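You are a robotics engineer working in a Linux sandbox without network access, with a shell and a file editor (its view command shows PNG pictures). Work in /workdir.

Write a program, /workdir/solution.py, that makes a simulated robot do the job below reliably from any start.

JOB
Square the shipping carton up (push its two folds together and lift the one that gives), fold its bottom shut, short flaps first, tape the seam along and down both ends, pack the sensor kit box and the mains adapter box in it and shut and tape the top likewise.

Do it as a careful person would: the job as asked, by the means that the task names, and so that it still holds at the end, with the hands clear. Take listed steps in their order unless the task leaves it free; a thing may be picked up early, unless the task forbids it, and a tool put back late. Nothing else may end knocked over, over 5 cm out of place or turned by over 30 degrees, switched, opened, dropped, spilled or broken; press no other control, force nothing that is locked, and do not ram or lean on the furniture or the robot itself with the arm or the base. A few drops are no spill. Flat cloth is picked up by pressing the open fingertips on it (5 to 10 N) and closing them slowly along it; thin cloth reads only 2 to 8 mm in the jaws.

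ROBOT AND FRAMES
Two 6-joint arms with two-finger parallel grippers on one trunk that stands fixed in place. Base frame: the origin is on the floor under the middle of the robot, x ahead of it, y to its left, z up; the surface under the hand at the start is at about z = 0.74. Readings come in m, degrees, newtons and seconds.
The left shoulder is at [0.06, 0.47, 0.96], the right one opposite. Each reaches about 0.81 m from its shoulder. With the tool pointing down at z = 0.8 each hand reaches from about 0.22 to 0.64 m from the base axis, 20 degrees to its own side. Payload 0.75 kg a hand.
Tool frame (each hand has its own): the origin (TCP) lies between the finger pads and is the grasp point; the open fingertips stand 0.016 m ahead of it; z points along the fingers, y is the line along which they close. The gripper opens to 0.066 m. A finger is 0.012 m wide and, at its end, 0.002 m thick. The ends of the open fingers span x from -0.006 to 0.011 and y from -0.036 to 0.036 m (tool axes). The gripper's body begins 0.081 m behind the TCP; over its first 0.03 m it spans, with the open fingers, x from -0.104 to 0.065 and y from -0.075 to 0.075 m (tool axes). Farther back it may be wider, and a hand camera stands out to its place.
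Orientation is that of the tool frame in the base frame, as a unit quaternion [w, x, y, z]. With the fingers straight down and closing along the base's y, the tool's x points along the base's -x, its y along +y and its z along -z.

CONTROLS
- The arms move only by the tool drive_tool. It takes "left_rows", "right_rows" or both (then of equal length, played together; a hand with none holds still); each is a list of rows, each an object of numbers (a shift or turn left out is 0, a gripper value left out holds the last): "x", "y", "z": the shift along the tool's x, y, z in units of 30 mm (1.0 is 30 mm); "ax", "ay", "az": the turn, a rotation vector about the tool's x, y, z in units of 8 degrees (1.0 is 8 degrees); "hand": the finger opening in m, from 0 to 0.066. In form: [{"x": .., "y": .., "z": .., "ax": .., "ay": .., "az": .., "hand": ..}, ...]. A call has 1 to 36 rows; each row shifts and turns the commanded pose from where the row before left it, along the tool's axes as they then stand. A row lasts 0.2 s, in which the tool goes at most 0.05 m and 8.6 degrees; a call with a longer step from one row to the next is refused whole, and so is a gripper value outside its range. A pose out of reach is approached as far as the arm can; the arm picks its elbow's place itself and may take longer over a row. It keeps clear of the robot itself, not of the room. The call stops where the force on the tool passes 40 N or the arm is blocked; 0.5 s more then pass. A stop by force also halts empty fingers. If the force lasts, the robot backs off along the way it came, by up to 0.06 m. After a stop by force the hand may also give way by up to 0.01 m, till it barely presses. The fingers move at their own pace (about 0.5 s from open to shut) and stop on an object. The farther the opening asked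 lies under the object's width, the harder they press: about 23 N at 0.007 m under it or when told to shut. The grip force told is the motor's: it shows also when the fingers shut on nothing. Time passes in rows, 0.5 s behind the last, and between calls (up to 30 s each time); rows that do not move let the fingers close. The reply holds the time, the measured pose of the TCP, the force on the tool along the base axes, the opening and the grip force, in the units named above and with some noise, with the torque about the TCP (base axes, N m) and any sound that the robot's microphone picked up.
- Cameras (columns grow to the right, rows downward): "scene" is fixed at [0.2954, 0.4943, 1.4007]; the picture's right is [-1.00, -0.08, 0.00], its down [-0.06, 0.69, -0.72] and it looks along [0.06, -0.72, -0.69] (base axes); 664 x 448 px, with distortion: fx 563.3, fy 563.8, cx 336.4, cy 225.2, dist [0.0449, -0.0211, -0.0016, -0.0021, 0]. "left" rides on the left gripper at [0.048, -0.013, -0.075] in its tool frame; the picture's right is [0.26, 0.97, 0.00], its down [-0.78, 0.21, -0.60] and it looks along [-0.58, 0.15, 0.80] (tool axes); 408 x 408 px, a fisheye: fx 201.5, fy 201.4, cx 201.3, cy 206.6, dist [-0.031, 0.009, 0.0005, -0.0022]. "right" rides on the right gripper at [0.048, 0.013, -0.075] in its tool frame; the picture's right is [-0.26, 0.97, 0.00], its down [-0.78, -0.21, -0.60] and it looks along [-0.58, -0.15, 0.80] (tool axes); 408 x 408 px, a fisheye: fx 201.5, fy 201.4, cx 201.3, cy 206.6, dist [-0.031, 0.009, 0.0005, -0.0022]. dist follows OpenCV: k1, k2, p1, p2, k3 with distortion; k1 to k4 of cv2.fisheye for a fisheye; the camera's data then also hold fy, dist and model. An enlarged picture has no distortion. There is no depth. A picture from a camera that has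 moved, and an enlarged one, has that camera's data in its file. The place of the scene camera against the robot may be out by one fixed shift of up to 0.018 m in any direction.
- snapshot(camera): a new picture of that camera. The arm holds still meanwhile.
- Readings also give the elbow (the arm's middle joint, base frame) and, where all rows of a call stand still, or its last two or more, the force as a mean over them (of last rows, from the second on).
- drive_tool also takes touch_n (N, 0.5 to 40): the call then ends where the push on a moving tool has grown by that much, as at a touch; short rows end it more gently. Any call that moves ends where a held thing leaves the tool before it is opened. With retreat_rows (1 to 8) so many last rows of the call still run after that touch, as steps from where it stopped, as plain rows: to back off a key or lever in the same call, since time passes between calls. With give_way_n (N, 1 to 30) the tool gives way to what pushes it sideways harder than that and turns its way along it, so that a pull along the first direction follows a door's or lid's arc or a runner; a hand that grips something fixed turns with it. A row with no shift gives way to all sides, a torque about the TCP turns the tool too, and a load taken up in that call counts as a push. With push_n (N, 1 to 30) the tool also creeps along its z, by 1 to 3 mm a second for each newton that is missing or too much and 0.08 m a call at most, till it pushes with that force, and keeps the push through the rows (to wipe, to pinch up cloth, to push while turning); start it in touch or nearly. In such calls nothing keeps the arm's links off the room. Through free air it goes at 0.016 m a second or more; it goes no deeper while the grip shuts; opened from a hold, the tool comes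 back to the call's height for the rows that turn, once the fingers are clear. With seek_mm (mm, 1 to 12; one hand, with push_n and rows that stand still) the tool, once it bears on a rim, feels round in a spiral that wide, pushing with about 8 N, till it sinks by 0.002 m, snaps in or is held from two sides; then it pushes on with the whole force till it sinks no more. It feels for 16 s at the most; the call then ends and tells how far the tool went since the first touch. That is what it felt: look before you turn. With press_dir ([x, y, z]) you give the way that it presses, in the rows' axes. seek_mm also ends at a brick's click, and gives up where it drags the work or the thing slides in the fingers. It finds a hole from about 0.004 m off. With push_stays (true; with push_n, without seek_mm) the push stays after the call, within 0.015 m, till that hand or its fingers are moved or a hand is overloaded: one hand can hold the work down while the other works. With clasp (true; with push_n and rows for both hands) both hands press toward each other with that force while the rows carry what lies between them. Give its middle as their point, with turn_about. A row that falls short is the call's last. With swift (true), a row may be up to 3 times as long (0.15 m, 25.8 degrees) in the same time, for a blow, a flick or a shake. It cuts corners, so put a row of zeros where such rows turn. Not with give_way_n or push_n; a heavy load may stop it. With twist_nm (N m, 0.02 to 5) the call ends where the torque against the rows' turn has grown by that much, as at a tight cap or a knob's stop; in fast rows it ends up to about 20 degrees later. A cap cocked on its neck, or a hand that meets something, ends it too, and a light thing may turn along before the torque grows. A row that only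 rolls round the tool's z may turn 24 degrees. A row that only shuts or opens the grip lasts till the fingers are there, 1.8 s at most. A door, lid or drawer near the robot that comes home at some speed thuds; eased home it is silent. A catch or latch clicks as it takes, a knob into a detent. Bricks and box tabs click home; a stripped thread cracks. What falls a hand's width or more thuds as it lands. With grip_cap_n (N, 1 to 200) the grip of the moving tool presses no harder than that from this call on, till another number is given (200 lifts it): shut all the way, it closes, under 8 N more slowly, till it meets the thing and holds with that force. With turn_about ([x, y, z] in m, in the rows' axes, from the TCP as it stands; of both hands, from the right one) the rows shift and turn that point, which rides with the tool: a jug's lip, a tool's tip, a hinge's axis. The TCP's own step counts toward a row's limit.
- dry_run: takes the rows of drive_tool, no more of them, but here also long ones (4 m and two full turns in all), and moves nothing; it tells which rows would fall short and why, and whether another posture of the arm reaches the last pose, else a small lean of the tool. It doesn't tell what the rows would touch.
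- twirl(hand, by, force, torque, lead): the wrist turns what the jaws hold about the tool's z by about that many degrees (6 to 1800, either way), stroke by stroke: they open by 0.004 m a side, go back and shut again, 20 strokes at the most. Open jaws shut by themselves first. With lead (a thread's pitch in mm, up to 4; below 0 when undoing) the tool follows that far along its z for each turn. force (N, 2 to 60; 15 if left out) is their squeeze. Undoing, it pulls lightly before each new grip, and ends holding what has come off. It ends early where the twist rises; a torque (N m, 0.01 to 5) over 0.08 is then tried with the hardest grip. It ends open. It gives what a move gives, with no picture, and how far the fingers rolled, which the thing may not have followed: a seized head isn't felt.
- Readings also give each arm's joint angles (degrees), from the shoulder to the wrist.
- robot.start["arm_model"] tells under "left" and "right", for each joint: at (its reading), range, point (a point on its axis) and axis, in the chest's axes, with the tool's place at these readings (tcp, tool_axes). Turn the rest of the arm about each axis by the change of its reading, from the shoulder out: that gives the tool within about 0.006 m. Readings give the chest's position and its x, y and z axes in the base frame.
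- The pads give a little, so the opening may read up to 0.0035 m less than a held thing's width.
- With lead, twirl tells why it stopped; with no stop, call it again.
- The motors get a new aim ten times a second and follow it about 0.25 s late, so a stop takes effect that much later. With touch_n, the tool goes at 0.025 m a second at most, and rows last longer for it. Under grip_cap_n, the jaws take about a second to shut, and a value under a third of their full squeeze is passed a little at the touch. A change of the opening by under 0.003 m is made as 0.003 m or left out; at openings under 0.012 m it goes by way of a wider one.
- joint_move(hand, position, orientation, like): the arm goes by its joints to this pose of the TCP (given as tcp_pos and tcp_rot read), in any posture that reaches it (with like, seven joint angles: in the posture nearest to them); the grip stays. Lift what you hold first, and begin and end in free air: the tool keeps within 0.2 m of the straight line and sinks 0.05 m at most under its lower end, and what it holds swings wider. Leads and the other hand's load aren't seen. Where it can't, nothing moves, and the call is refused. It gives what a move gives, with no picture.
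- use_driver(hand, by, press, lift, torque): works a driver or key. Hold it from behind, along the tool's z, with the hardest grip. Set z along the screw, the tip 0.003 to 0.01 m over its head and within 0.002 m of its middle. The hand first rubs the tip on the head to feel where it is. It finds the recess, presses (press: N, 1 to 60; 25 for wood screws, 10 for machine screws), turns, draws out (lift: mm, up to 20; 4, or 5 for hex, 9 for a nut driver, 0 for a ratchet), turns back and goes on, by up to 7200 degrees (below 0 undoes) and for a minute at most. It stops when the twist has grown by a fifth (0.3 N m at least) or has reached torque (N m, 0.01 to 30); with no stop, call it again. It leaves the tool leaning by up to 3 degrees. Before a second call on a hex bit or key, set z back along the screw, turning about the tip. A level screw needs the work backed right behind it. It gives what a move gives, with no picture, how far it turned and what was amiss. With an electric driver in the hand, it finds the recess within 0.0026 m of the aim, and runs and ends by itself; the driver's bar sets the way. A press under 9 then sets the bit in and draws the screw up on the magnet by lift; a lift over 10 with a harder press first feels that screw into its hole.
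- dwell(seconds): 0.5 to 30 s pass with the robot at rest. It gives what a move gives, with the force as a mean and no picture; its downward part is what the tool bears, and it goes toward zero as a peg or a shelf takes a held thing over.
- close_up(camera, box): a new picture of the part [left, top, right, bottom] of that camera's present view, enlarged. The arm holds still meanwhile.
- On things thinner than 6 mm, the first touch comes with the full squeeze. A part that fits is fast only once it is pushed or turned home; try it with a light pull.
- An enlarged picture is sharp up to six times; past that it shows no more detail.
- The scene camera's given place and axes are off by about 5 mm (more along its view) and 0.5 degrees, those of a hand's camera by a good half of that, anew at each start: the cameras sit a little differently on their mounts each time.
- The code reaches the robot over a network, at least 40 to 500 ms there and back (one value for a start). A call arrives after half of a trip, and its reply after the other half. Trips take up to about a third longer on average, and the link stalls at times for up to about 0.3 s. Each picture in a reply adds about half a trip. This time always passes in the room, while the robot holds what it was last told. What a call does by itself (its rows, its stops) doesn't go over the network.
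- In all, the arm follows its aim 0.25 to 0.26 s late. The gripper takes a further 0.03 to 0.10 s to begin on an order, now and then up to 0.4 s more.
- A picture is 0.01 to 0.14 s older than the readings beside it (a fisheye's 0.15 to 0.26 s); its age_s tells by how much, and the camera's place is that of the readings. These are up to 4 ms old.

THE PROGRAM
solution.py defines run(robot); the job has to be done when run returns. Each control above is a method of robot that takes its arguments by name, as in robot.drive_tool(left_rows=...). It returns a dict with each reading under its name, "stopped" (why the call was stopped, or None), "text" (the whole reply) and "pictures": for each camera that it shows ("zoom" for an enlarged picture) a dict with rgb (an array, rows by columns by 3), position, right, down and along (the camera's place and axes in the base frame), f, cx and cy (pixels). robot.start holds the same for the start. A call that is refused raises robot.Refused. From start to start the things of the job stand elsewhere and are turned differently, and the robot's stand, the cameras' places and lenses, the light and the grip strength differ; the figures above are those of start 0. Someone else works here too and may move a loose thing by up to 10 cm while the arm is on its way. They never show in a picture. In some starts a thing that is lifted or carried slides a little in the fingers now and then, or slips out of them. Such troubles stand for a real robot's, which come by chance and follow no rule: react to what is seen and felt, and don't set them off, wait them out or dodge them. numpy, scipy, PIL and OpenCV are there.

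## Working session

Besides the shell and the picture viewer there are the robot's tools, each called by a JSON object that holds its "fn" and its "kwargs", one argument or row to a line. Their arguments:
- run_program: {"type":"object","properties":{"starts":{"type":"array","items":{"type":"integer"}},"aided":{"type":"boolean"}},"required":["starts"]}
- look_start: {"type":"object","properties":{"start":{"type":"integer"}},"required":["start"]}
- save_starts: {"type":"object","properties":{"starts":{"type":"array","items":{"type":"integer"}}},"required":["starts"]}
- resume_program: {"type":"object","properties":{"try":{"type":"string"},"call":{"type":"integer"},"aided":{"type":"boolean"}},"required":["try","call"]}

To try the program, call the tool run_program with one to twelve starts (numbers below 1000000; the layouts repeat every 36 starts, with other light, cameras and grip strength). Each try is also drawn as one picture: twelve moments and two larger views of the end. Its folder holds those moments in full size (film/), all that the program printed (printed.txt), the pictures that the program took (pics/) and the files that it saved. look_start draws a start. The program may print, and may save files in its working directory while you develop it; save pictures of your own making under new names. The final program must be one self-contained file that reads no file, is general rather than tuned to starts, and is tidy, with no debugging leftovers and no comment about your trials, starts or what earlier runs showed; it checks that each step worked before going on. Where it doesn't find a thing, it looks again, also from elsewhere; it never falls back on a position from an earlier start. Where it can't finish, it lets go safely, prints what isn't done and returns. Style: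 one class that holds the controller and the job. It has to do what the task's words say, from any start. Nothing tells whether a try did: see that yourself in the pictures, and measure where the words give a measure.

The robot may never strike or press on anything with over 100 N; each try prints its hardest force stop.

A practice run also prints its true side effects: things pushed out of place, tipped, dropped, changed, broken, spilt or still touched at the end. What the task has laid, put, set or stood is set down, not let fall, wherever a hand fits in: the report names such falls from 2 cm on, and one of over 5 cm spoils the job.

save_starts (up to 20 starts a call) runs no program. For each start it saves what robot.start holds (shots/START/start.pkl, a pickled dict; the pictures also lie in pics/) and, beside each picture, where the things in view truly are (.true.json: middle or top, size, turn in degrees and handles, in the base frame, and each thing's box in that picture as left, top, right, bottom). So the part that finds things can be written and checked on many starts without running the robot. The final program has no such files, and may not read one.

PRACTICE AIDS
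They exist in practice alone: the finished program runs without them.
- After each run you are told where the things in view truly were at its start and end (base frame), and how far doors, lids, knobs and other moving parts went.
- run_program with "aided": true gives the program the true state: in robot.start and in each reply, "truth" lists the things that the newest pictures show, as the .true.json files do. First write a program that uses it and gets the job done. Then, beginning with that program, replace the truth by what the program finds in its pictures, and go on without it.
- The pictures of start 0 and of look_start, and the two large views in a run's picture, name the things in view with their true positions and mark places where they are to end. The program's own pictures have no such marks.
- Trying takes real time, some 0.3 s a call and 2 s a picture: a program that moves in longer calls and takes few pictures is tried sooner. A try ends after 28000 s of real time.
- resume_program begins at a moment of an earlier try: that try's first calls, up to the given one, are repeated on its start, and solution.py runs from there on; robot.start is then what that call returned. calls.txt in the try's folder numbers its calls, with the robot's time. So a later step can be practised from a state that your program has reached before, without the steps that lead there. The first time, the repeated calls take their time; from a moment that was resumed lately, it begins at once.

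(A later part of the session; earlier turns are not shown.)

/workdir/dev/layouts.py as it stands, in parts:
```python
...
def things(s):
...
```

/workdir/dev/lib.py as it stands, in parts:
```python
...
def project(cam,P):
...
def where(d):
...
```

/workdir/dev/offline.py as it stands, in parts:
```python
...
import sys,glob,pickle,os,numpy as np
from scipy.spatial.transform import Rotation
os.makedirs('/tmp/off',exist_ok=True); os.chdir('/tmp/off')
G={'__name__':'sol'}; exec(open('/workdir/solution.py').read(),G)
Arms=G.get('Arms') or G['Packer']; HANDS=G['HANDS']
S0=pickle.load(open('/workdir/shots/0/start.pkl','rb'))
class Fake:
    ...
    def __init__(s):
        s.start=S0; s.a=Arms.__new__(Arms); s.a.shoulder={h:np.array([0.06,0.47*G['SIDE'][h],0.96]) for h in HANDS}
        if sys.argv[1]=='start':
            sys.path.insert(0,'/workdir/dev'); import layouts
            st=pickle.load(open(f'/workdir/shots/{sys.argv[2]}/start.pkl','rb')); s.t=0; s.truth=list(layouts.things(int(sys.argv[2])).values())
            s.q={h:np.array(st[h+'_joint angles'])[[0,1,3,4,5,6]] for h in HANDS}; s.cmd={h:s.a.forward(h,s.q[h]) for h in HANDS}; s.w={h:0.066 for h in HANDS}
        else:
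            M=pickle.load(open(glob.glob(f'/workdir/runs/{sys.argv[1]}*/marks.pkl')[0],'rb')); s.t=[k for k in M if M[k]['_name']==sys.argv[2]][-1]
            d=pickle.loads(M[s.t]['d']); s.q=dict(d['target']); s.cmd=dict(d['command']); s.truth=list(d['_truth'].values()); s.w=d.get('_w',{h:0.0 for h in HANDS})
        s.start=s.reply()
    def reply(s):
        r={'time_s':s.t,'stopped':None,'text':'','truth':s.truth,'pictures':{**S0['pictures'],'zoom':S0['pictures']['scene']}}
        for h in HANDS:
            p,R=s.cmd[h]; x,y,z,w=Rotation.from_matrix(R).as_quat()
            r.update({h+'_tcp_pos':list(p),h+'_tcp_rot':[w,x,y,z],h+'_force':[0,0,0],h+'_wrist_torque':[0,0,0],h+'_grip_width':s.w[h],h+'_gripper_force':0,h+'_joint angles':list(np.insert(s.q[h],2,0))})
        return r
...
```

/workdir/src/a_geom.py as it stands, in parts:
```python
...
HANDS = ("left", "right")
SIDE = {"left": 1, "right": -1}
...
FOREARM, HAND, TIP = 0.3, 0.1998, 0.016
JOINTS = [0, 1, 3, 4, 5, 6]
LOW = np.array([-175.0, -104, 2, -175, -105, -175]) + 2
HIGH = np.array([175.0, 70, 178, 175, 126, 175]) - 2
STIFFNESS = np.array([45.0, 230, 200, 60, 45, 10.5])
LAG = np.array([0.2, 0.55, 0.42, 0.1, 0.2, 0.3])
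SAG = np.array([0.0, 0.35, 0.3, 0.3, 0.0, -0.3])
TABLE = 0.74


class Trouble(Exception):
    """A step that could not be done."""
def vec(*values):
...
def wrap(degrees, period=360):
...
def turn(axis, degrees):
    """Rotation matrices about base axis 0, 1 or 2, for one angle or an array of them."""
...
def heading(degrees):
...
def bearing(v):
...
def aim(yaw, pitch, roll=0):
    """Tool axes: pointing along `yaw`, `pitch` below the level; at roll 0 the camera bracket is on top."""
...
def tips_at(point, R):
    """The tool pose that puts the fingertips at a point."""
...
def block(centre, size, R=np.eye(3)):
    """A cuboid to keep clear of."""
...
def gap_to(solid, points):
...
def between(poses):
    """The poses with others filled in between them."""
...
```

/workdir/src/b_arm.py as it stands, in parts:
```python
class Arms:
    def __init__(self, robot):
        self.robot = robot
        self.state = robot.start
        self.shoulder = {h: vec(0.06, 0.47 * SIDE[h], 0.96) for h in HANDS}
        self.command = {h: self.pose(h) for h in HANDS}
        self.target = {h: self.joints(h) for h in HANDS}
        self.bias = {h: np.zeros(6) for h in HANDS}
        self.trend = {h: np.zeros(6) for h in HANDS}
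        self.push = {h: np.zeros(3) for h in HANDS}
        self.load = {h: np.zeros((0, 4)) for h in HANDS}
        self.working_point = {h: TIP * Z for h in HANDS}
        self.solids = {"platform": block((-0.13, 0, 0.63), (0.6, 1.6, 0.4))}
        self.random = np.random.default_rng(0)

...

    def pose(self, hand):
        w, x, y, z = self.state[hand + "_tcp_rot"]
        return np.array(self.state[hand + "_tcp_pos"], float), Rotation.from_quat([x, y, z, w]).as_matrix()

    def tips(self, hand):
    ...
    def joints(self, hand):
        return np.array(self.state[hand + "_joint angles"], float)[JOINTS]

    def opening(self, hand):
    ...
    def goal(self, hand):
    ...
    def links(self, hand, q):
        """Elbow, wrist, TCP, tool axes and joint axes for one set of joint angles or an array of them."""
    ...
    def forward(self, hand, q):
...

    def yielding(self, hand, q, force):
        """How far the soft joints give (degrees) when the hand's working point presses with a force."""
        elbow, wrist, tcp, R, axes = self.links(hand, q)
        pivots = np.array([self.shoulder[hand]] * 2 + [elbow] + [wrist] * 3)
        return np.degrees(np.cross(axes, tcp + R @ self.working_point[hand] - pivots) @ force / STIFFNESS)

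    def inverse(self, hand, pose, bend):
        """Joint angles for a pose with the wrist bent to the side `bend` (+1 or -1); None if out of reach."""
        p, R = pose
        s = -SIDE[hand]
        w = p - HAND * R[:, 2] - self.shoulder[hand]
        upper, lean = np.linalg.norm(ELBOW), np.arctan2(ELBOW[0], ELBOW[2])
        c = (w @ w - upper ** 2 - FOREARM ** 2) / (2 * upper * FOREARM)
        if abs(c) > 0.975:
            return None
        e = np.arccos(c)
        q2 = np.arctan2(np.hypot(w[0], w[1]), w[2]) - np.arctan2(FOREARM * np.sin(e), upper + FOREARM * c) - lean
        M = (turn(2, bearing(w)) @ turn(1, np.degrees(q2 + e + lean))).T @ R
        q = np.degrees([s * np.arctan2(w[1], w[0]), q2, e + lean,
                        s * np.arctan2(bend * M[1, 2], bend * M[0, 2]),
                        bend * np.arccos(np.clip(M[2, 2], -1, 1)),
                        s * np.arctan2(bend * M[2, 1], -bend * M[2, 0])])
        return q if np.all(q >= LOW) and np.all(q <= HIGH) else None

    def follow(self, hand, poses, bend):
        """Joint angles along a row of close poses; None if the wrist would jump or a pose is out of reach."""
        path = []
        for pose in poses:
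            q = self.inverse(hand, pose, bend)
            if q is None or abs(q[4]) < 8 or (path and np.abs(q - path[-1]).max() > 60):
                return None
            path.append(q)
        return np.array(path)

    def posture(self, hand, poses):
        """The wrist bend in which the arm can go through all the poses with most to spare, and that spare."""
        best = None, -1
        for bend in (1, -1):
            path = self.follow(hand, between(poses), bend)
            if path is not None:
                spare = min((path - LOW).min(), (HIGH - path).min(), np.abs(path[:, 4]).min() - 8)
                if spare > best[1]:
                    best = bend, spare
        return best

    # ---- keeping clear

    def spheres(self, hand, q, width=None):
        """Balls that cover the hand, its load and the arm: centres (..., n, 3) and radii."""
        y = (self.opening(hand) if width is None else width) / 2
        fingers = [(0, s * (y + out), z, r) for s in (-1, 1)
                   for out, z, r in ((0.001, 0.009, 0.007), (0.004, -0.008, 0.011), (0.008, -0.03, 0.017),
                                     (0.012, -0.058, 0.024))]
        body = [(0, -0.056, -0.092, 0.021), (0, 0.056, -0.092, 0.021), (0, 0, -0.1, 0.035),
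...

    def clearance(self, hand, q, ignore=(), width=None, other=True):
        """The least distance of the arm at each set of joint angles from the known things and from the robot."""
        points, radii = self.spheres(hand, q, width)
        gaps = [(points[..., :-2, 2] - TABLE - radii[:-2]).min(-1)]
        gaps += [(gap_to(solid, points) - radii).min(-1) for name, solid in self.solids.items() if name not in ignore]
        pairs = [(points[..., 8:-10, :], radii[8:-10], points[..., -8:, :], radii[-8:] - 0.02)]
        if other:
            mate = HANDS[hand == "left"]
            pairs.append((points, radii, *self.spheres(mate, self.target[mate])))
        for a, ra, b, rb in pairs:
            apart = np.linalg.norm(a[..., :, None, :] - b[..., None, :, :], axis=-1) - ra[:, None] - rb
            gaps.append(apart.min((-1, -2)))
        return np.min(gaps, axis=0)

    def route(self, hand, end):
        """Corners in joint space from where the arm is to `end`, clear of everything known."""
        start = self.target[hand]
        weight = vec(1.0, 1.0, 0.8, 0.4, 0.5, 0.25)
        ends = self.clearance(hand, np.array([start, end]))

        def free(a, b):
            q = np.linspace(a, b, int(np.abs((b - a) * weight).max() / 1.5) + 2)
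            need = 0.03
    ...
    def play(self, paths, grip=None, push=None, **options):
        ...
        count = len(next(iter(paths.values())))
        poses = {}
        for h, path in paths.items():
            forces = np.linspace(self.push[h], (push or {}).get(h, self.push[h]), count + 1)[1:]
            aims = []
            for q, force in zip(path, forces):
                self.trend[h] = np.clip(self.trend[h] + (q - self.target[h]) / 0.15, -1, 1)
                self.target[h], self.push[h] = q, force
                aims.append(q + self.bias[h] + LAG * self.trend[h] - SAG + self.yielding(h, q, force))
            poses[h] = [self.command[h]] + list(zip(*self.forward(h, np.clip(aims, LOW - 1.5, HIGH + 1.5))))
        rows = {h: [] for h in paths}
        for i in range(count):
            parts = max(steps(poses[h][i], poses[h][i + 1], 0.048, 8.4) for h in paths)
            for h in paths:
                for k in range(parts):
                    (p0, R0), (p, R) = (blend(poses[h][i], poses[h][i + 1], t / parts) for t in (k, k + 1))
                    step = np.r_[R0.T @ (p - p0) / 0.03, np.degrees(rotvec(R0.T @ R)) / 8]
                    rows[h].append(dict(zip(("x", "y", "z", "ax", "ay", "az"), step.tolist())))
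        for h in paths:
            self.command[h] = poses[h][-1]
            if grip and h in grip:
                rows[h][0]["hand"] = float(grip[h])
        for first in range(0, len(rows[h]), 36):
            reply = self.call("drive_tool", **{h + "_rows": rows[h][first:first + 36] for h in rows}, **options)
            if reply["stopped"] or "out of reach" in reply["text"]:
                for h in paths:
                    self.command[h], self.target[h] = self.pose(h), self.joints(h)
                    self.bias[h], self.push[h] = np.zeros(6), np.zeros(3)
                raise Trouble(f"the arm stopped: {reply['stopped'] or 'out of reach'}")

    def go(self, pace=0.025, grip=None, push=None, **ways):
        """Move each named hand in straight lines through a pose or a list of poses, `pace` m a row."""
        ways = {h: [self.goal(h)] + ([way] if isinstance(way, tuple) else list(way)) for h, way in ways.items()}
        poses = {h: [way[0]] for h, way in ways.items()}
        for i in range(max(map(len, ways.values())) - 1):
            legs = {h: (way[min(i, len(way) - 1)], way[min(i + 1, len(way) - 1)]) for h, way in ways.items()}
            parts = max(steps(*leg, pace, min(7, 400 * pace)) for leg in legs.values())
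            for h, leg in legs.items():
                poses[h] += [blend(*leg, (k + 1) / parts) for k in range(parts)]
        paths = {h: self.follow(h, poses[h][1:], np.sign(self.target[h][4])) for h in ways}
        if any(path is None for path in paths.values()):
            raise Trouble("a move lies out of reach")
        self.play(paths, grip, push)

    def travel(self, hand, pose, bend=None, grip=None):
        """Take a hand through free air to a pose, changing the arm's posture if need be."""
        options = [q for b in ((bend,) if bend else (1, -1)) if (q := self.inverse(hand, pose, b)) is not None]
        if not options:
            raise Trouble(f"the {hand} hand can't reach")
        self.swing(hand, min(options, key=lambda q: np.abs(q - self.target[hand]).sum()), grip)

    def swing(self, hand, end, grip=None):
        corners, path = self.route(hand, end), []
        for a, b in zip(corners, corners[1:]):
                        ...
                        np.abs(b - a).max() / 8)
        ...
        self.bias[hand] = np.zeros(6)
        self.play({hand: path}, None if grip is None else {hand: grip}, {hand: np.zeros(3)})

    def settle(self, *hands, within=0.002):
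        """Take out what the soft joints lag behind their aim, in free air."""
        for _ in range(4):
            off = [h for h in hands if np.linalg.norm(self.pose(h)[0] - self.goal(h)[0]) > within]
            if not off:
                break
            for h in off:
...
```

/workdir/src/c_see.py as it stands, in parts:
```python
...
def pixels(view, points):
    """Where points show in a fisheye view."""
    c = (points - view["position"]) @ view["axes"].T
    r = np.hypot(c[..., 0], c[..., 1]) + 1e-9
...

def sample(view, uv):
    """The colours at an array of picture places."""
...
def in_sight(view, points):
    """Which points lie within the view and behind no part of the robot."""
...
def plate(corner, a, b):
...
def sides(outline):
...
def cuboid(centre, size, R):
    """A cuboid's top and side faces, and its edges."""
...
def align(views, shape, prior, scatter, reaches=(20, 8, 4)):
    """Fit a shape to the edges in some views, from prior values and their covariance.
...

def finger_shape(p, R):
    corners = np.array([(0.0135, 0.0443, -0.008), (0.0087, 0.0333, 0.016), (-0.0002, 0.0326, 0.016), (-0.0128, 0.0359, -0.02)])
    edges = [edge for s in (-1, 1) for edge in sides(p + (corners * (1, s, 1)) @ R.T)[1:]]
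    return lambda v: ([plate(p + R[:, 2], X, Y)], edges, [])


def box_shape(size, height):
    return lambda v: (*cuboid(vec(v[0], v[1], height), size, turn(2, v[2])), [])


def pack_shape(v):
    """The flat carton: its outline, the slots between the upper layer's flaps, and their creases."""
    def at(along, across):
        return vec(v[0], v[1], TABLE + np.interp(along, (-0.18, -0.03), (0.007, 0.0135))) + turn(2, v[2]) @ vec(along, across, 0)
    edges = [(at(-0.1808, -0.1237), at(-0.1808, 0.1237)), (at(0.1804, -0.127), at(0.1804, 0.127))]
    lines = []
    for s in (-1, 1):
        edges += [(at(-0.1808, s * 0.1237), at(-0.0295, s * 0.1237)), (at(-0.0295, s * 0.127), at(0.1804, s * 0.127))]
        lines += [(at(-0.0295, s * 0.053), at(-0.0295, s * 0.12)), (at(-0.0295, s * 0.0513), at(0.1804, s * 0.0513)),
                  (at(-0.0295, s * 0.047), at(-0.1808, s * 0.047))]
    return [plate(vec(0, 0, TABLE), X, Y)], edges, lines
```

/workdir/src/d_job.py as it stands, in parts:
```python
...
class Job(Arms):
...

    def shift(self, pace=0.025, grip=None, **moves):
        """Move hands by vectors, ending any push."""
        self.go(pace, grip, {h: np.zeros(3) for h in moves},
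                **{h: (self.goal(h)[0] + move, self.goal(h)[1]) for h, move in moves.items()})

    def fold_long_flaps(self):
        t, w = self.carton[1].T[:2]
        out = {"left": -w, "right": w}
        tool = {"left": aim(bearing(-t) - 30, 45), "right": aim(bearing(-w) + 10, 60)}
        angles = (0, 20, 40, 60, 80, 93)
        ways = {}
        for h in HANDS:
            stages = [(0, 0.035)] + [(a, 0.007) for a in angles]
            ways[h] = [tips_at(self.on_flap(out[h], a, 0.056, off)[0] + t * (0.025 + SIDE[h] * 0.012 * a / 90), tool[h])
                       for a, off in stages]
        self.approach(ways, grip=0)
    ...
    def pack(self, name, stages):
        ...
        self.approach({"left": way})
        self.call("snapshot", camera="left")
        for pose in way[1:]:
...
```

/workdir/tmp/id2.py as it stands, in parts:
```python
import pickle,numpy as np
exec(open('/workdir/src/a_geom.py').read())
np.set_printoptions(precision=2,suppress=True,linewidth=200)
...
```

```bash
cd /workdir; mkdir -p old && cp -r src dev old/ && rm src/b_arm.py src/d_job.py && mv src/c_see.py src/b_see.py
python3 - <<'E'
s=open('/workdir/src/a_geom.py').read()
s=s.replace('''TABLE = 0.74

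''','''TABLE, DECK = 0.74, 0.833

# The carton's frame: x along the seam to the robot's left, y across it to the near side, origin amid the walls.
LONG, WIDE, LOW_HINGE, HIGH_HINGE, FLAP, SKIN = 0.107, 0.0765, 0.0465, 0.0505, 0.075, 0.002
FLAPS = {"left": X, "right": -X, "near": Y, "far": -Y}
MIDDLE_HEIGHT = {"lying": TABLE + WIDE + SKIN, "inverted": TABLE + HIGH_HINGE + FLAP, "upright": TABLE + HIGH_HINGE + SKIN}
KIT, ADAPTER, GUN, PACK = "sensor kit box", "mains adapter box", "tape gun", "flat carton"
BOXES = {ADAPTER: np.array([0.082, 0.05, 0.04]), KIT: np.array([0.11, 0.054, 0.04])}

# The tape gun's frame: origin amid its handle, x towards the roller, z along the roller's axle.
GUN_HEIGHT = TABLE + 0.029
GRASP, ROLL, ROLLER = np.array([(0.038, 0, -0.003), (0.1255, 0.027, 0), (0.23, -0.033, 0)])
GUN_BALLS = np.array([(-0.045, 0, 0, 0.022), (-0.005, 0, 0, 0.022), (*ROLL, 0.062),
                      (0.19, -0.02, 0, 0.033), (0.226, -0.028, 0, 0.028)])

''')
s+='''

def flap_frame(name, angle):
    """In the carton's frame: the middle of an upper flap's hinge, and its axes along, away from and off the hinge."""
    out, a = FLAPS[name], np.radians(angle)
    hinge = out * (LONG, WIDE, 0) + Z * (LOW_HINGE if out[0] else HIGH_HINGE)
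    return hinge, np.column_stack([np.cross(Z, out), Z * np.cos(a) - out * np.sin(a), out * np.cos(a) + Z * np.sin(a)])
'''
open('/workdir/src/a_geom.py','w').write(s)

s=open('/workdir/src/b_see.py').read()
s=s[:s.index('def finger_shape')]
s+='''def finger_shape(p, R):
    corners = np.array([(0.0137, 0.0443, -0.008), (0.0091, 0.0331, 0.016), (-0.0002, 0.0323, 0.016),
                        (-0.0129, 0.0357, -0.02)])
    edges = [edge for s in (-1, 1) for edge in sides(p + (corners * (1, s, 1)) @ R.T)[1:]]
    return lambda v: ([plate(p + R[:, 2], X, Y)], edges, [])


def box_shape(name, floor):
    return lambda v: (*cuboid(vec(v[0], v[1], floor + BOXES[name][2] / 2), BOXES[name], turn(2, v[2])), [])


def gun_shape(p, G):
    def ring(centre, radius, count):
        return sides(p + (centre + radius * turn(2, np.linspace(0, 360, count, endpoint=False))[:, :, 0]) @ G.T)
    faces, edges = cuboid(p, vec(0.129, 0.0212, 0.028), G)
    edges += ring(ROLL + 0.026 * Z, 0.054, 30) + ring(ROLLER + 0.027 * Z, 0.0125, 8)
    return faces, edges, ring(ROLL + 0.026 * Z, 0.0368, 24)


def pack_shape(v):
    """The flat carton: its outline, the slots between the upper layer's flaps, and their creases."""
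    def at(along, across):
        height = TABLE + np.interp(along, (-0.18, -0.03), (0.007, 0.0135))
        return vec(v[0], v[1], height) + turn(2, v[2]) @ vec(along, across, 0)
    edges = [(at(-0.1808, -0.1237), at(-0.1808, 0.1237)), (at(0.1804, -0.127), at(0.1804, 0.127))]
    lines = []
    for s in (-1, 1):
        edges += [(at(-0.1808, s * 0.1237), at(-0.0295, s * 0.1237)), (at(-0.0295, s * 0.127), at(0.1804, s * 0.127))]
        lines += [(at(-0.0295, s * 0.053), at(-0.0295, s * 0.12)), (at(-0.0295, s * 0.0513), at(0.1804, s * 0.0513)),
                  (at(-0.0295, s * 0.047), at(-0.1808, s * 0.047))]
    return [plate(vec(0, 0, TABLE), X, Y)], edges, lines


def carton_frame(stance, x, y, yaw, shear=0.0):
    """The carton's middle and its axes, which are skew by `shear` degrees while it is not square."""
    skew = np.column_stack([X, heading(90 - shear), Z])
    if stance == "lying":
        return vec(x, y, TABLE + SKIN + WIDE * skew[1, 1]), turn(2, yaw) @ turn(0, -90) @ skew
    return vec(x, y, MIDDLE_HEIGHT[stance]), turn(2, yaw) @ skew


def carton_shape(stance):
    """The opened carton, from its x, y, yaw and shear and the angles of its upper flaps."""
    def shape(v):
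        centre, C = carton_frame(stance, *v[:4])
        faces, edges = [], []
        for (name, out), angle in zip(FLAPS.items(), v[4:]):
            hinge, (along, away, off) = flap_frame(name, angle)[0], flap_frame(name, angle)[1].T
            half = abs(along @ (LONG, WIDE, 0))
            depth = 2 * hinge[2] + (SKIN if stance == "upright" else FLAP)
            wall = plate(hinge + out * SKIN - along * (half + SKIN), 2 * along * (half + SKIN), -Z * depth)
            flap = plate(hinge + off * SKIN / 2 - along * (half - 0.003), 2 * along * (half - 0.003), away * FLAP)
            faces += [wall, flap]
            edges += sides(wall)[2:] + sides(flap)
        return centre + np.array(faces) @ C.T, list(centre + np.array(edges) @ C.T), []
    return shape


# Colours as log brightness, log red/green and log green/blue against the table's wood: their middle and their spread.
COLOURS = {PACK: ((-0.05, 0.06, 0.08), (0.25, 0.05, 0.06)), KIT: ((0.22, -0.11, -0.23), (0.2, 0.08, 0.08)),
           ADAPTER: ((-0.13, -0.65, -0.26), (0.3, 0.25, 0.12)), GUN: ((-0.45, 0.82, -0.14), (0.35, 0.25, 0.15)),
           "table": ((-0.2, 0.02, 0.03), (0.5, 0.09, 0.11))}
CELL = 0.005
GRID = np.stack(np.meshgrid(np.arange(0.05, 0.9, CELL), np.arange(-0.8, 0.65, CELL), [0.0], indexing="ij"), -1)[:, :, 0]


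def tints(view, points):
    return np.log(sample(view, pixels(view, points))) @ np.array([[1 / 3, 1, 0], [1 / 3, -1, 1], [1 / 3, 0, -1]])


def chart(view, name, height):
    """A view laid onto a level plane: how much each cell has a thing's colour, and which cells show."""
    points = GRID + Z * height
    tint, seen = tints(view, points), in_sight(view, points)
    wood = tint[seen & (abs(tint[..., 1] - 0.15) < 0.15) & (abs(tint[..., 2] - 0.28) < 0.2)]
    if len(wood) < 200:
        return np.zeros(seen.shape), np.zeros_like(seen)
    wood = wood[wood[:, 0] > np.percentile(wood[:, 0], 40)]
    middle, spread = COLOURS[name]
    return np.exp(-0.5 * np.sum(((tint - np.median(wood, 0) - middle) / spread) ** 2, -1)) * seen, seen


def footprint(name, points, margin=0.0):
    """Which points, in a thing's own frame, lie on its coloured top or within a margin of it."""
    def within(half):
        return np.all(abs(points[..., :2]) < np.add(half, margin), -1)
    if name == GUN:
        return within((0.065, 0.011)) | (np.linalg.norm(points - ROLL, axis=-1) < 0.036 + margin)
    return within((0.18, 0.125) if name == PACK else BOXES[name][:2] / 2)


def candidates(views, name, height, count=3):
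    """The places (x, y, yaw) where a thing's colour and outline stand out most, and by how much."""
    match, seen = np.sum([chart(view, name, height) for view in views], 0)
    layers = np.dstack([match / np.maximum(seen, 1), seen > 0]).astype(np.float32)
    span = np.arange(-50, 51) * CELL
    patch = np.stack(np.meshgrid(span, span, [0.0], indexing="ij"), -1)[:, :, 0]
    yaws, scores = np.arange(0, 360 if name == GUN else 180, 6), []
    for yaw in yaws:
        core, inside, around = (footprint(name, patch @ turn(2, yaw), margin) for margin in (-0.03, 0, 0.025))
        means = []
        for mask in (inside & ~core, around & ~inside):
            sums = cv2.filter2D(layers, -1, (mask / mask.sum()).astype(np.float32), borderType=cv2.BORDER_CONSTANT)
            means.append((sums[..., 0] / np.maximum(sums[..., 1], 0.05), sums[..., 1]))
        scores.append((means[0][0] - means[1][0]) * np.sqrt(np.clip(np.minimum(means[0][1], means[1][1]), 0, 1)))
    scores, found = np.array(scores), []
    for _ in range(count):
        k, i, j = np.unravel_index(scores.argmax(), scores.shape)
        found.append((vec(*GRID[i, j, :2], yaws[k]), scores[k, i, j]))
        scores[:, np.linalg.norm(GRID - GRID[i, j], axis=-1) < 0.04] = -1
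    return found
'''
open('/workdir/src/b_see.py','w').write(s)

s=open('/workdir/old/src/b_arm.py').read()
s=s.replace('''        self.command = {h: self.pose(h) for h in HANDS}
''','''        self.offset = {h: np.zeros(6) for h in HANDS}
        self.command = {h: self.reading(h)[1] for h in HANDS}
        self.in_step = {h: False for h in HANDS}
''')
s=s.replace('''"platform": block((-0.13, 0, 0.63), (0.6, 1.6, 0.4))''','''"deck": block((-0.13, 0, DECK - 0.2), (0.6, 1.6, 0.4))''')
s=s.replace('''    def pose(self, hand):
        w, x, y, z = self.state[hand + "_tcp_rot"]
        return np.array(self.state[hand + "_tcp_pos"], float), Rotation.from_quat([x, y, z, w]).as_matrix()
''','''    def reading(self, hand):
        """The joint angles and the tool's pose as the motors tell them."""
        w, x, y, z = self.state[hand + "_tcp_rot"]
        pose = vec(*self.state[hand + "_tcp_pos"]), Rotation.from_quat([x, y, z, w]).as_matrix()
        return vec(*self.state[hand + "_joint angles"])[JOINTS], pose

    def corrected(self, hand, q, pose):
        """The tool's true pose at a reading, by the joint offsets that the calibration has found."""
        (p0, R0), (p1, R1) = self.forward(hand, q), self.forward(hand, q + self.offset[hand])
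        return pose[0] + p1 - p0, R1 @ R0.T @ pose[1]

    def pose(self, hand):
        return self.corrected(hand, *self.reading(hand))
''')
s=s.replace('''        return np.array(self.state[hand + "_joint angles"], float)[JOINTS]
''','''        return self.reading(hand)[0] + self.offset[hand]
''')
s=s.replace('''    def yielding(self, hand, q, force):
        """How far the soft joints give (degrees) when the hand's working point presses with a force."""
        elbow, wrist, tcp, R, axes = self.links(hand, q)
        pivots = np.array([self.shoulder[hand]] * 2 + [elbow] + [wrist] * 3)
        return np.degrees(np.cross(axes, tcp + R @ self.working_point[hand] - pivots) @ force / STIFFNESS)
''','''    def levers(self, hand, q, point):
        """For each joint, its axis and how far it shifts a point of the tool per radian."""
        elbow, wrist, tcp, R, axes = self.links(hand, q)
        pivots = np.array([self.shoulder[hand]] * 2 + [elbow] + [wrist] * 3)
        return np.array(axes), np.cross(axes, tcp + R @ point - pivots)

    def yielding(self, hand, q, force):
        """How far the soft joints give (degrees) when the hand's working point presses with a force."""
        return np.degrees(self.levers(hand, q, self.working_point[hand])[1] @ force / STIFFNESS)

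    def spare(self, hand, q):
        """How many degrees joint angles keep from the joints' limits and from a straight wrist."""
        q = q - self.offset[hand]
        return min((q - LOW).min(), (HIGH - q).min(), np.abs(q[..., 4]).min() - 8)
''')
s=s.replace('''        return q if np.all(q >= LOW) and np.all(q <= HIGH) else None''','''        return q if self.spare(hand, q) >= 0 else None''')
s=s.replace('''if q is None or abs(q[4]) < 8 or (path''','''if q is None or (path''')
a=s.index('    def posture('); b=s.index('    # ---- keeping clear')
s=s[:a]+s[b:]
s=s.replace('''        gaps += [(gap_to(solid, points) - radii).min(-1) for name, solid in self.solids.items() if name not in ignore]
''','''        gaps += [(gap_to(solid, points) - radii).min(-1) for name, solid in self.solids.items() if name not in ignore]
''')
s=s.replace('''    def clearance(self, hand, q, ignore=(), width=None, other=True):''','''    def clearance(self, hand, q, ignore=(), width=None, other=True):''')
s=s.replace('''        gaps = [(points[..., :-2, 2] - TABLE - radii[:-2]).min(-1)]
''','''        low = slice(8 * ("table" in ignore), -2)
        gaps = [(points[..., low, 2] - TABLE - radii[low]).min(-1)]
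''')
s=s.replace('''    def route(self''','''    def choose(self, options, ignore=(), width=None):
        """Of (hand, poses, merit) options, the one that its arm goes through most freely: hand, poses, bend, score."""
        best = None, None, None, 0
        for hand, way, merit in sorted(options, key=lambda option: -option[2]):
            for bend in (1, -1) if 12 * merit > best[3] else ():
                path = self.follow(hand, between(way), bend)
                if path is not None:
                    gap = self.clearance(hand, path, ignore, width, other=False).min()
                    score = min(self.spare(hand, path) + 2, 1000 * gap, 12) * merit
                    if score > best[3]:
                        best = hand, way, bend, score
        return best

    def route(self''')
s=s.replace('''                aims.append(q + self.bias[h] + LAG''','''                aims.append(q - self.offset[h] + self.bias[h] + LAG''')
a=s.index('            if reply["stopped"] or "out of reach"'); b=s.index('    def go(self')
s=s[:a]+'''            if reply["stopped"]:
                for h in paths:
                    self.command[h], self.target[h] = self.reading(h)[1], self.joints(h)
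                    self.bias[h], self.push[h], self.in_step[h] = np.zeros(6), np.zeros(3), False
                raise Trouble(f"the arm stopped: {reply['stopped']}")

'''+s[b:]
a=s.index('    def travel(self'); b=s.index('    def swing(self')
s=s[:a]+'''    def shift(self, pace=0.025, grip=None, **moves):
        """Move hands by vectors, ending any push."""
        self.go(pace, grip, {h: np.zeros(3) for h in moves},
                **{h: (self.goal(h)[0] + move, self.goal(h)[1]) for h, move in moves.items()})

    def approach(self, *choices, grip=None):
        """Take hands through free air to the first poses of their chosen ways, and give the ways by hand."""
        for hand, way, bend, _ in choices:
            if hand is None:
                raise Trouble("no hand can reach")
            self.swing(hand, self.inverse(hand, way[0], bend), grip)
        self.settle(*(choice[0] for choice in choices))
        return {choice[0]: choice[1] for choice in choices}

'''+s[b:]
s=s.replace('''{hand: grip}, {hand: np.zeros(3)})
''','''{hand: grip}, {hand: np.zeros(3)})
        if not self.in_step[hand]:
            p, R = self.command[hand]
            x, y, z, w = Rotation.from_matrix(R).as_quat().tolist()
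            self.call("joint_move", hand=hand, position=p.tolist(), orientation=[w, x, y, z],
                      like=list(self.state[hand + "_joint angles"]))
            self.in_step[hand] = True
''')
open('/workdir/src/c_arm.py','w').write(s)
E
cat > src/d_sight.py <<'E'
class Sight(Arms):
    def __init__(self, robot):
        super().__init__(robot)
        self.mount = {h: np.zeros(3) for h in HANDS}
        one_arm = np.diag([0.6, 0.5, 0.6, 2.7, 1.2, 2.8]) ** 2
        self.doubt = block_diag(one_arm, one_arm)
        self.things = {}
        self.solids["unknown"] = block((0.55, 0, TABLE), (0.7, 1.6, 0.26))

    # ---- looking

    def look(self, hand):
        picture = self.call("snapshot", camera=hand)["pictures"][hand]
        q, (p, R) = self.reading(hand)
        y = self.opening(hand) / 2
        mate = HANDS[hand == "left"]
        fingers = [(0.002, s * (y + out), z, r) for s in (-1, 1)
                   for out, z, r in ((0.001, 0.011, 0.008), (0.004, 0, 0.011), (0.008, -0.013, 0.015),
                                     (0.013, -0.028, 0.02), (0.022, -0.04, 0.026), (0.02, -0.06, 0.026))]
        view = {key: picture[key] for key in ("f", "fy", "cx", "cy", "dist")}
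        view.update(hand=hand, reading=(q, (p, R)), colour=cv2.GaussianBlur(picture["rgb"].astype("f4"), (0, 0), 0.7) + 12,
                    camera=((picture["position"] - p) @ R, np.array([picture[k] for k in ("right", "down", "along")]) @ R),
                    fingers=np.array(fingers), mate=self.spheres(mate, self.joints(mate)))
        return self.placed(view)

    def placed(self, view):
        """A view with its camera and the robot's outline where the calibration now puts them."""
        hand, (q, pose) = view["hand"], view["reading"]
        p, R = self.corrected(hand, q, pose)
        axes, shifts = self.levers(hand, q + self.offset[hand], TIP * Z)
        slopes = np.zeros((6, 2, 6))
        slopes[:, HANDS.index(hand)] = np.hstack([axes, np.radians(shifts)]).T
        centres, radii = view["mate"]
        return dict(view, position=p + R @ (view["camera"][0] + self.mount[hand]), axes=view["camera"][1] @ R.T,
                    tips=p + TIP * R[:, 2], slopes=slopes.reshape(6, 12),
                    robot=(np.vstack([p + view["fingers"][:, :3] @ R.T, centres]), np.r_[view["fingers"][:, 3], radii + 0.008]))

    def watch(self, hand, point, attitudes, distance):
        """Look at a point from the first of the (yaw, pitch, roll) attitudes that can be had."""
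        tools = [aim(*attitude) for attitude in attitudes]
        options = [(hand, [tips_at(point - R[:, 2] * distance, R)], 0.9 ** k) for k, R in enumerate(tools)]
        self.approach(self.choose(options, width=0.066), grip=0.066)
        return self.look(hand)

    def overview(self, hand, pitches=(92, 66)):
        """Look over a hand's half of the table."""
        y = 0.14 if hand == "left" else -0.3
        spots = [(vec(0.34 + (92 - pitch) * 0.0015, y, 1.05), pitch) for pitch in pitches]
        return [self.watch(hand, spot, [(0, pitch), (0, pitch - 8), (0, pitch + 8)], 0) for spot, pitch in spots]

    def fit(self, views, shape, guess, scatter, reaches=(20, 8, 4)):
        """Fit a shape's values and corrections of the joint offsets, whose common covariance is `scatter`."""
        n = len(guess)
        slopes = block_diag(np.eye(n), np.vstack([view["slopes"] for view in views]))
        noise = np.r_[np.zeros(n), np.tile([0.25] * 3 + [0.001] * 3, len(views))]
        prior, spread = np.r_[guess, np.zeros(6 * len(views))], slopes @ scatter @ slopes.T + np.diag(noise ** 2)
        values, left, quality = align(views, shape, prior, spread, reaches)
        gain = np.linalg.solve(spread, slopes @ scatter).T
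        return np.r_[guess, np.zeros(12)] + gain @ (values - prior), scatter - gain @ (spread - left) @ gain.T, quality

    def locate(self, views, shape, guess, spread):
        """A shape's values near a guess, and the share of its outline that shows there."""
        values, _, quality = self.fit(views, shape, guess, block_diag(np.diag(spread) ** 2, self.doubt))
        return values[:-12], quality

    def shape_of(self, name, floor=TABLE):
        if name == GUN:
            return lambda v: gun_shape(vec(v[0], v[1], GUN_HEIGHT), turn(2, v[2]))
        return pack_shape if name == PACK else box_shape(name, floor)

    def search(self, name, views):
        """Where on the table a thing shows in some views; None if it doesn't."""
        best, merit = None, 0
        for guess, score in candidates(views, name, TABLE + {PACK: 0.01, GUN: 0.05}.get(name, 0.035)):
            for end in (0, 180) if name == PACK else (0,):
                values, quality = self.locate(views, self.shape_of(name), guess + (0, 0, end), (0.012, 0.012, 5))
                if 'DRAW' in globals(): print('   search', name, values, round(score, 2), round(quality, 2))
                if score > 0.12 and quality > 0.3 and score * quality ** 2 > merit:
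                    best, merit = values, score * quality ** 2
        return best

    def note_place(self, name, values, floor=TABLE):
        """Keep a thing's place (x, y, yaw) and keep clear of it."""
        x, y, yaw = values
        height = {GUN: GUN_HEIGHT - TABLE, PACK: 0.007}.get(name, 0.02)
        centre, R = vec(x, y, floor + height), turn(2, yaw)
        self.things[name] = centre, wrap(yaw)
        if name == GUN:
            self.solids[GUN] = block(centre + R @ (0.157, 0.018, 0), (0.172, 0.127, 0.058), R)
            self.solids["handle"] = block(centre, (0.14, 0.03, 0.04), R)
        else:
            self.solids[name] = block(centre, (0.36, 0.25, 0.014) if name == PACK else BOXES[name], R)

    def find(self, name, views=()):
        """Find a thing on the table, in the views at hand or else in new ones from elsewhere."""
        for pitches in (None, (92, 66), (80, 55)):
            if pitches:
                views = self.overview("left", pitches) + self.overview("right", pitches)
            values = self.search(name, views) if views else None
            if values is not None:
                return self.note_place(name, values)
        raise Trouble(f"can't find the {name}")

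    def recheck(self, name, views):
        """Look for a thing where it was, or else all over the table; tell by how much its place has changed."""
        before, yaw = self.things[name]
        floor = DECK if before[2] > DECK else TABLE
        values, quality = self.locate(views, self.shape_of(name, floor), (*before[:2], yaw), (0.008, 0.008, 4))
        if 'DRAW' in globals(): print('   recheck', name, values, round(quality, 2))
        if quality > (0.38 if name == PACK else 0.55):
            self.note_place(name, values, floor)
        else:
            self.find(name, views)
        centre, now = self.things[name]
        return np.linalg.norm(centre - before) + 0.001 * abs(wrap(now - yaw))

    # ---- getting ready

    def calibrate(self, views):
        """Find the joints' offsets from how the flat carton shows in one view after another."""
        scatter = None
        for view in views:
            view, quality = self.placed(view), 0
            if scatter is not None:
                values, narrowed, quality = self.fit([view], pack_shape, place, scatter, (30, 14, 7, 4))
            if quality < 0.38 and (guess := self.search(PACK, [view])) is not None:
                fresh = block_diag(np.diag([0.04, 0.04, 8]) ** 2, self.doubt)
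                values, narrowed, quality = self.fit([view], pack_shape, guess, fresh)
            if 'DRAW' in globals(): print('   calib', view['hand'], round(quality, 2), values if quality else '')
            if quality >= 0.38:
                place, scatter, self.doubt = values[:3], narrowed, narrowed[3:, 3:]
                self.note_place(PACK, place)
                for hand, change in zip(HANDS, values[3:].reshape(2, 6)):
                    self.offset[hand] = self.offset[hand] + change
                    self.target[hand] = self.target[hand] + change

    def map_table(self, views):
        """Find the table's near edge and what else stands on the table."""
        match, seen = np.max([chart(view, "table", TABLE) for view in views], 0)
        free, seen = match > 0.15, seen > 0
        share = free.sum(1) / np.maximum(seen.sum(1), 20)
        self.edge = GRID[np.argmax(share > 0.5), 0, 0]
        other = seen & ~free & (GRID[..., 0] > self.edge + 0.02)
        for name in (KIT, ADAPTER, GUN, "handle"):
            other &= gap_to(self.solids[name], GRID + Z * (TABLE + 0.02)) > (0.012 if name in BOXES else 0.03)
        tall = cv2.morphologyEx(other.astype(np.uint8), cv2.MORPH_OPEN, np.ones((9, 9), np.uint8)) > 0
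        fronts = np.where(tall, GRID[..., 0], 1.0).min(0)
        first = 0
        for j in range(1, len(fronts) + 1):
            if j == len(fronts) or np.ptp(fronts[first:j + 1]) > 0.02:
                x, (y0, y1) = fronts[first:j].min(), GRID[0, [first, j - 1], 1]
                if x < self.edge + 0.5:
                    self.solids[f"clutter {j}"] = block((x + 0.2, (y0 + y1) / 2, TABLE), (0.4, y1 - y0 + CELL, 0.26))
                first = j
        self.solids["back"] = block((self.edge + 0.65, 0, TABLE), (0.3, 1.6, 0.62))
        del self.solids["unknown"]

    def survey(self):
        views = {}
        for hand in HANDS if self.tips("right")[1] < -0.15 else HANDS[::-1]:
            views[hand] = self.overview(hand)
            view = dict(views[hand][-1], robot=(np.zeros((0, 3)), np.zeros(0)))
            p, R = self.pose(hand)
            error = align([view], finger_shape(p, R), np.zeros(6), np.diag([0.25] * 3 + [0.003] * 3) ** 2, (14, 6, 3))[0]
            self.mount[hand] = error[3:] @ R - 0.002 * Z
        views = [self.placed(view) for view in views["right"] + views["left"]]
        self.find(PACK, views)
        for hand, attitudes in (("right", [(80, 70, 0), (60, 52, 90)]), ("left", [(-45, 68, 0), (-90, 55, 0), (-90, 52, 90)])):
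            for yaw, pitch, roll in attitudes:
                others = [(yaw * share, pitch - lower, roll) for lower in (0, 10) for share in (1, 0.7)]
                views.append(self.watch(hand, self.things[PACK][0], others, 0.24))
            self.stand_by(hand)
        self.calibrate(views)
        views = [self.placed(view) for view in views]
        for name in (GUN, KIT, ADAPTER):
            self.find(name, views[:4])
        self.map_table(views)

    def stand_by(self, *hands):
        for hand in hands:
            self.approach(self.choose([(hand, [tips_at(vec(0.3, 0.36 * SIDE[hand], 1.06), aim(0, 80))], 1)]))
E
sed -i 's/^from scipy.spatial.transform import Rotation/from scipy.linalg import block_diag\nfrom scipy.spatial.transform import Rotation/' src/a_geom.py
cat > dev/harness.py <<'E'
# dev-only helpers, exec'd after the src files
import pickle,glob,os,sys,time
np.set_printoptions(precision=4,suppress=True,linewidth=220)
OUT=[]
def DRAW(views,counts,D,M):
  k=0; OUT.clear()
  for view,n in zip(views,counts):
    im=cv2.resize(np.clip(view['colour'][:,:,::-1]-12,0,255).astype('u1'),None,fx=2,fy=2,interpolation=cv2.INTER_CUBIC)
    if n:
      for (a,b,_),nn,dd,mm in zip(*view['drawn'],D[k:k+n],M[k:k+n]):
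        a,b=(a*0.75+b*0.25+nn*dd+0.25)*2,(b*0.75+a*0.25+nn*dd+0.25)*2
        cv2.line(im,tuple((a*16).astype(int)),tuple((b*16).astype(int)),(0,255,0) if mm>0.3 else (255,0,255),1,cv2.LINE_AA,4)
    OUT.append(im); k+=n
TN={GUN:'red tape gun'}
def packtruth(T):
    b=T['shipping carton back wall']['centre']; l=T['shipping carton left wall']['centre']
    y=bearing(vec(*b)-l); c=vec(*b)-heading(y)*0.075
    return vec(c[0],c[1],y)
class DevMixin:
    _n=0
    def dev_init(s,src=None):
        s._truth={}; s._marks={}; s._views=[]; s._note(s.robot.start); s._t0=time.time()
        if src:
            M=pickle.load(open(glob.glob(f'/workdir/runs/{src}*/marks.pkl')[0],'rb')); t=min(M,key=lambda k:abs(k-s.robot.start['time_s']))
            print('restored',M[t]['_name'],t,s.robot.start['time_s']); s.__dict__.update(pickle.loads(M[t]['d'])); s._marks={k:v for k,v in M.items() if k<=t}
            pickle.dump(s._marks,open('marks.pkl','wb'))
    def _note(s,r):
        for t in r.get('truth',[]) or []: s._truth[t['name']]=dict(t,_n=s._n)
    def call(s,name,**k):
        s._n+=1
        r=super().call(name,**k); s._note(r)
        ex=[l for l in r['text'].split('\n') if l and not l.startswith(('time_s','left_','right_','chest','left joints allow','right joints allow','stops so far')) and name not in ('close_up','snapshot','dry_run','joint_move')]
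        if ex and not (all(l.startswith('heard: rip') and 'snap' not in l for l in ex)): print(f'  !![{s._n}]',' / '.join(ex)[:200])
        return r
    def look(s,hand):
        v=super().look(hand); v['n']=s._n
        s._views.append(dict(v,colour=np.clip(v['colour']-12+0.5,0,255).astype('u1'),truth=dict(s._truth),stance=getattr(s,'stance',None)))
        return v
    def save(s): pickle.dump(s._views,open('views.pkl','wb'))
    def mark(s,name):
        d={k:v for k,v in s.__dict__.items() if k not in('robot','state','_marks','_views','_t0')}; d['_w']={h:s.opening(h) for h in HANDS}
        s._marks[s.state['time_s']]={'_name':name,'d':pickle.dumps(d)}
        pickle.dump(s._marks,open('marks.pkl','wb')); s.save(); print(f'== MARK {name} call {s._n} t={s.state["time_s"]} real={time.time()-s._t0:.0f}')
    def show(s,tag='',hs=HANDS):
        for h in ([hs] if isinstance(hs,str) else hs):
            p,R=s.pose(h); pc,Rc=s.goal(h)
            print(f"[{s._n}] {tag} {h[0]} tip={s.tips(h).round(3)} dp={((p-pc)*1000).round()} F={np.round(s.state[h+'_force'])} w={s.opening(h)} q={s.joints(h).round()}")
    def T(s,k): return s._truth['shipping carton '+k] if 'shipping carton '+k in s._truth else s._truth[k]
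    def tbox(s):
        W={k:s._truth.get(f'shipping carton {k} wall') for k in('left','right','back')}
        if not (W['left'] and W['right']): return np.zeros(3),0
        a,b=vec(*W['left']['centre']),vec(*W['right']['centre'])
        return (a+b)/2,bearing(a-b)
    def fl(s,tag='',snap=True):
        if 'truth' not in s.state and not s._truth: return
        if snap: s.call('snapshot',camera='scene')
        g=lambda k:s._truth.get('shipping carton '+k,{}).get('now',-99)
        c,y=s.tbox()
        print(f"[{s._n}] {tag} wall {g('left wall'):.0f} bot L{g('left bottom flap'):.0f} R{g('right bottom flap'):.0f} F{g('front bottom flap'):.0f} B{g('back bottom flap'):.0f} top L{g('left top flap'):.0f} R{g('right top flap'):.0f} F{g('front top flap'):.0f} B{g('back top flap'):.0f} c={c.round(3)} yaw={y:.0f} tilt={s._truth.get('shipping carton',{}).get('tilt')}")
    def true_place(s,name):
        if name==PACK: return packtruth(s._truth)
        t=s._truth[TN.get(name,name)]; return vec(*(t['handles'][0] if name==GUN else t['centre'])[:2],t['yaw'])
    def err(s,name):
        try:
            c,y=s.things[name]; t=s.true_place(name); return f"{name[:6]} err {((c[:2]-t[:2])*1000).round()} {wrap(y-t[2],180 if name in BOXES else 360):.1f}"
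        except KeyError: return name+' ?'
    def zoom(s,P,half=70,cam='scene'):
        sys.path.insert(0,'/workdir/dev'); import lib
        if cam!='scene' or not hasattr(s,'_scene'):
            c=s.call('snapshot',camera=cam)['pictures'][cam]
            if cam=='scene': s._scene=c
        else: c=s._scene
        H,W=c['rgb'].shape[:2]; u=lib.project(c,np.array(P))[0]; hx=half*W/H
        u=np.clip(u,[hx,half],[W-1-hx,H-1-half])
        return s.call('close_up',camera=cam,box=[int(b) for b in (u[0]-hx,u[1]-half,u[0]+hx,u[1]+half)])['pictures']['zoom']
E
cat > solution.py <<'E'
for f in ('src/a_geom','src/b_see','src/c_arm','src/d_sight','dev/harness'): exec(open(f'/workdir/{f}.py').read())
class D(DevMixin,Sight): pass
def run(robot):
    d=D(robot); d.dev_init()
    try:
        d.survey()
        print([d.err(n) for n in d.things]); print(d.edge,d.offset,d.mount,np.sqrt(np.diag(d.doubt)).round(2))
        print([(round(s[0][0]-s[1][0],2),round(s[0][1]-s[1][1],2),round(s[0][1]+s[1][1],2)) for k,s in d.solids.items() if 'clutter' in k])
        d.mark('survey')
    finally: d.save()
E
sed -i "s/^Arms=.*/Arms=G.get('Arms') or G['Packer']; HANDS=G['HANDS']/" dev/offline.py; timeout 300 python3 dev/offline.py start 0 2>&1 | tail -5
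```

```text
    o=[q for b in(1,-1) if (q:=s.a.inverse(h,s.cmd[h],b)) is not None]
                               ~~~~~~~~~~~^^^^^^^^^^^^^^
  File "<string>", line 103, in inverse
  File "<string>", line 84, in spare
AttributeError: 'Arms' object has no attribute 'offset'
```

```bash
cd /workdir; python3 - <<'E'
s=open('dev/offline.py').read()
s=s.replace("s.start=S0; s.a=Arms.__new__(Arms);","s.start=S0; s.a=Arms.__new__(Arms); s.a.offset={h:np.zeros(6) for h in HANDS};")
s=s.replace("s.q=dict(d['target'])","s.q={h:d['target'][h]-d['offset'][h] for h in HANDS}")
open('dev/offline.py','w').write(s)
E
timeout 300 python3 dev/offline.py start 0 2>&1 | tail -5
```

```text
   search mains adapter box [ 0.3183  0.0574 43.9587] 0.26 0.49
['flat c err [13. 11.] -1.3', 'tape g err [12.  3.] -0.1', 'sensor err [17.  9.] -0.8', 'mains  err [16. 12.] -1.2']
0.18499999999999994 {'left': array([-0.0143, -0.186 , -0.3101, -3.5428, -0.7422, -2.1344]), 'right': array([ 1.2664, -0.525 , -0.3459, -0.3753,  0.1141, -1.4328])} {'left': array([ 0.0001, -0.004 ,  0.0009]), 'right': array([ 0.0017,  0.0015, -0.0019])} [0.29 0.33 0.43 0.49 0.45 0.34 0.36 0.37 0.38 0.28 0.3  0.5 ]
[(np.float64(0.62), np.float64(-0.8), np.float64(-0.73)), (np.float64(0.6), np.float64(-0.73), np.float64(-0.66)), (np.float64(0.58), np.float64(-0.66), np.float64(-0.56)), (np.float64(0.61), np.float64(-0.56), np.float64(-0.55)), (np.float64(0.65), np.float64(-0.55), np.float64(-0.54)), (np.float64(0.54), np.float64(-0.18), np.float64(-0.09)), (np.float64(0.64), np.float64(0.15), np.float64(0.23)), (np.float64(0.62), np.float64(0.23), np.float64(0.3)), (np.float64(0.49), np.float64(0.3), np.float64(0.39)), (np.float64(0.51), np.float64(0.39), np.float64(0.46)), (np.float64(0.53), np.float64(0.46), np.float64(0.52)),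 (np.float64(0.55), np.float64(0.52), np.float64(0.62)), (np.float64(0.58), np.float64(0.62), np.float64(0.65))]
== MARK survey call 65 t=66.19999999999999 real=5
```

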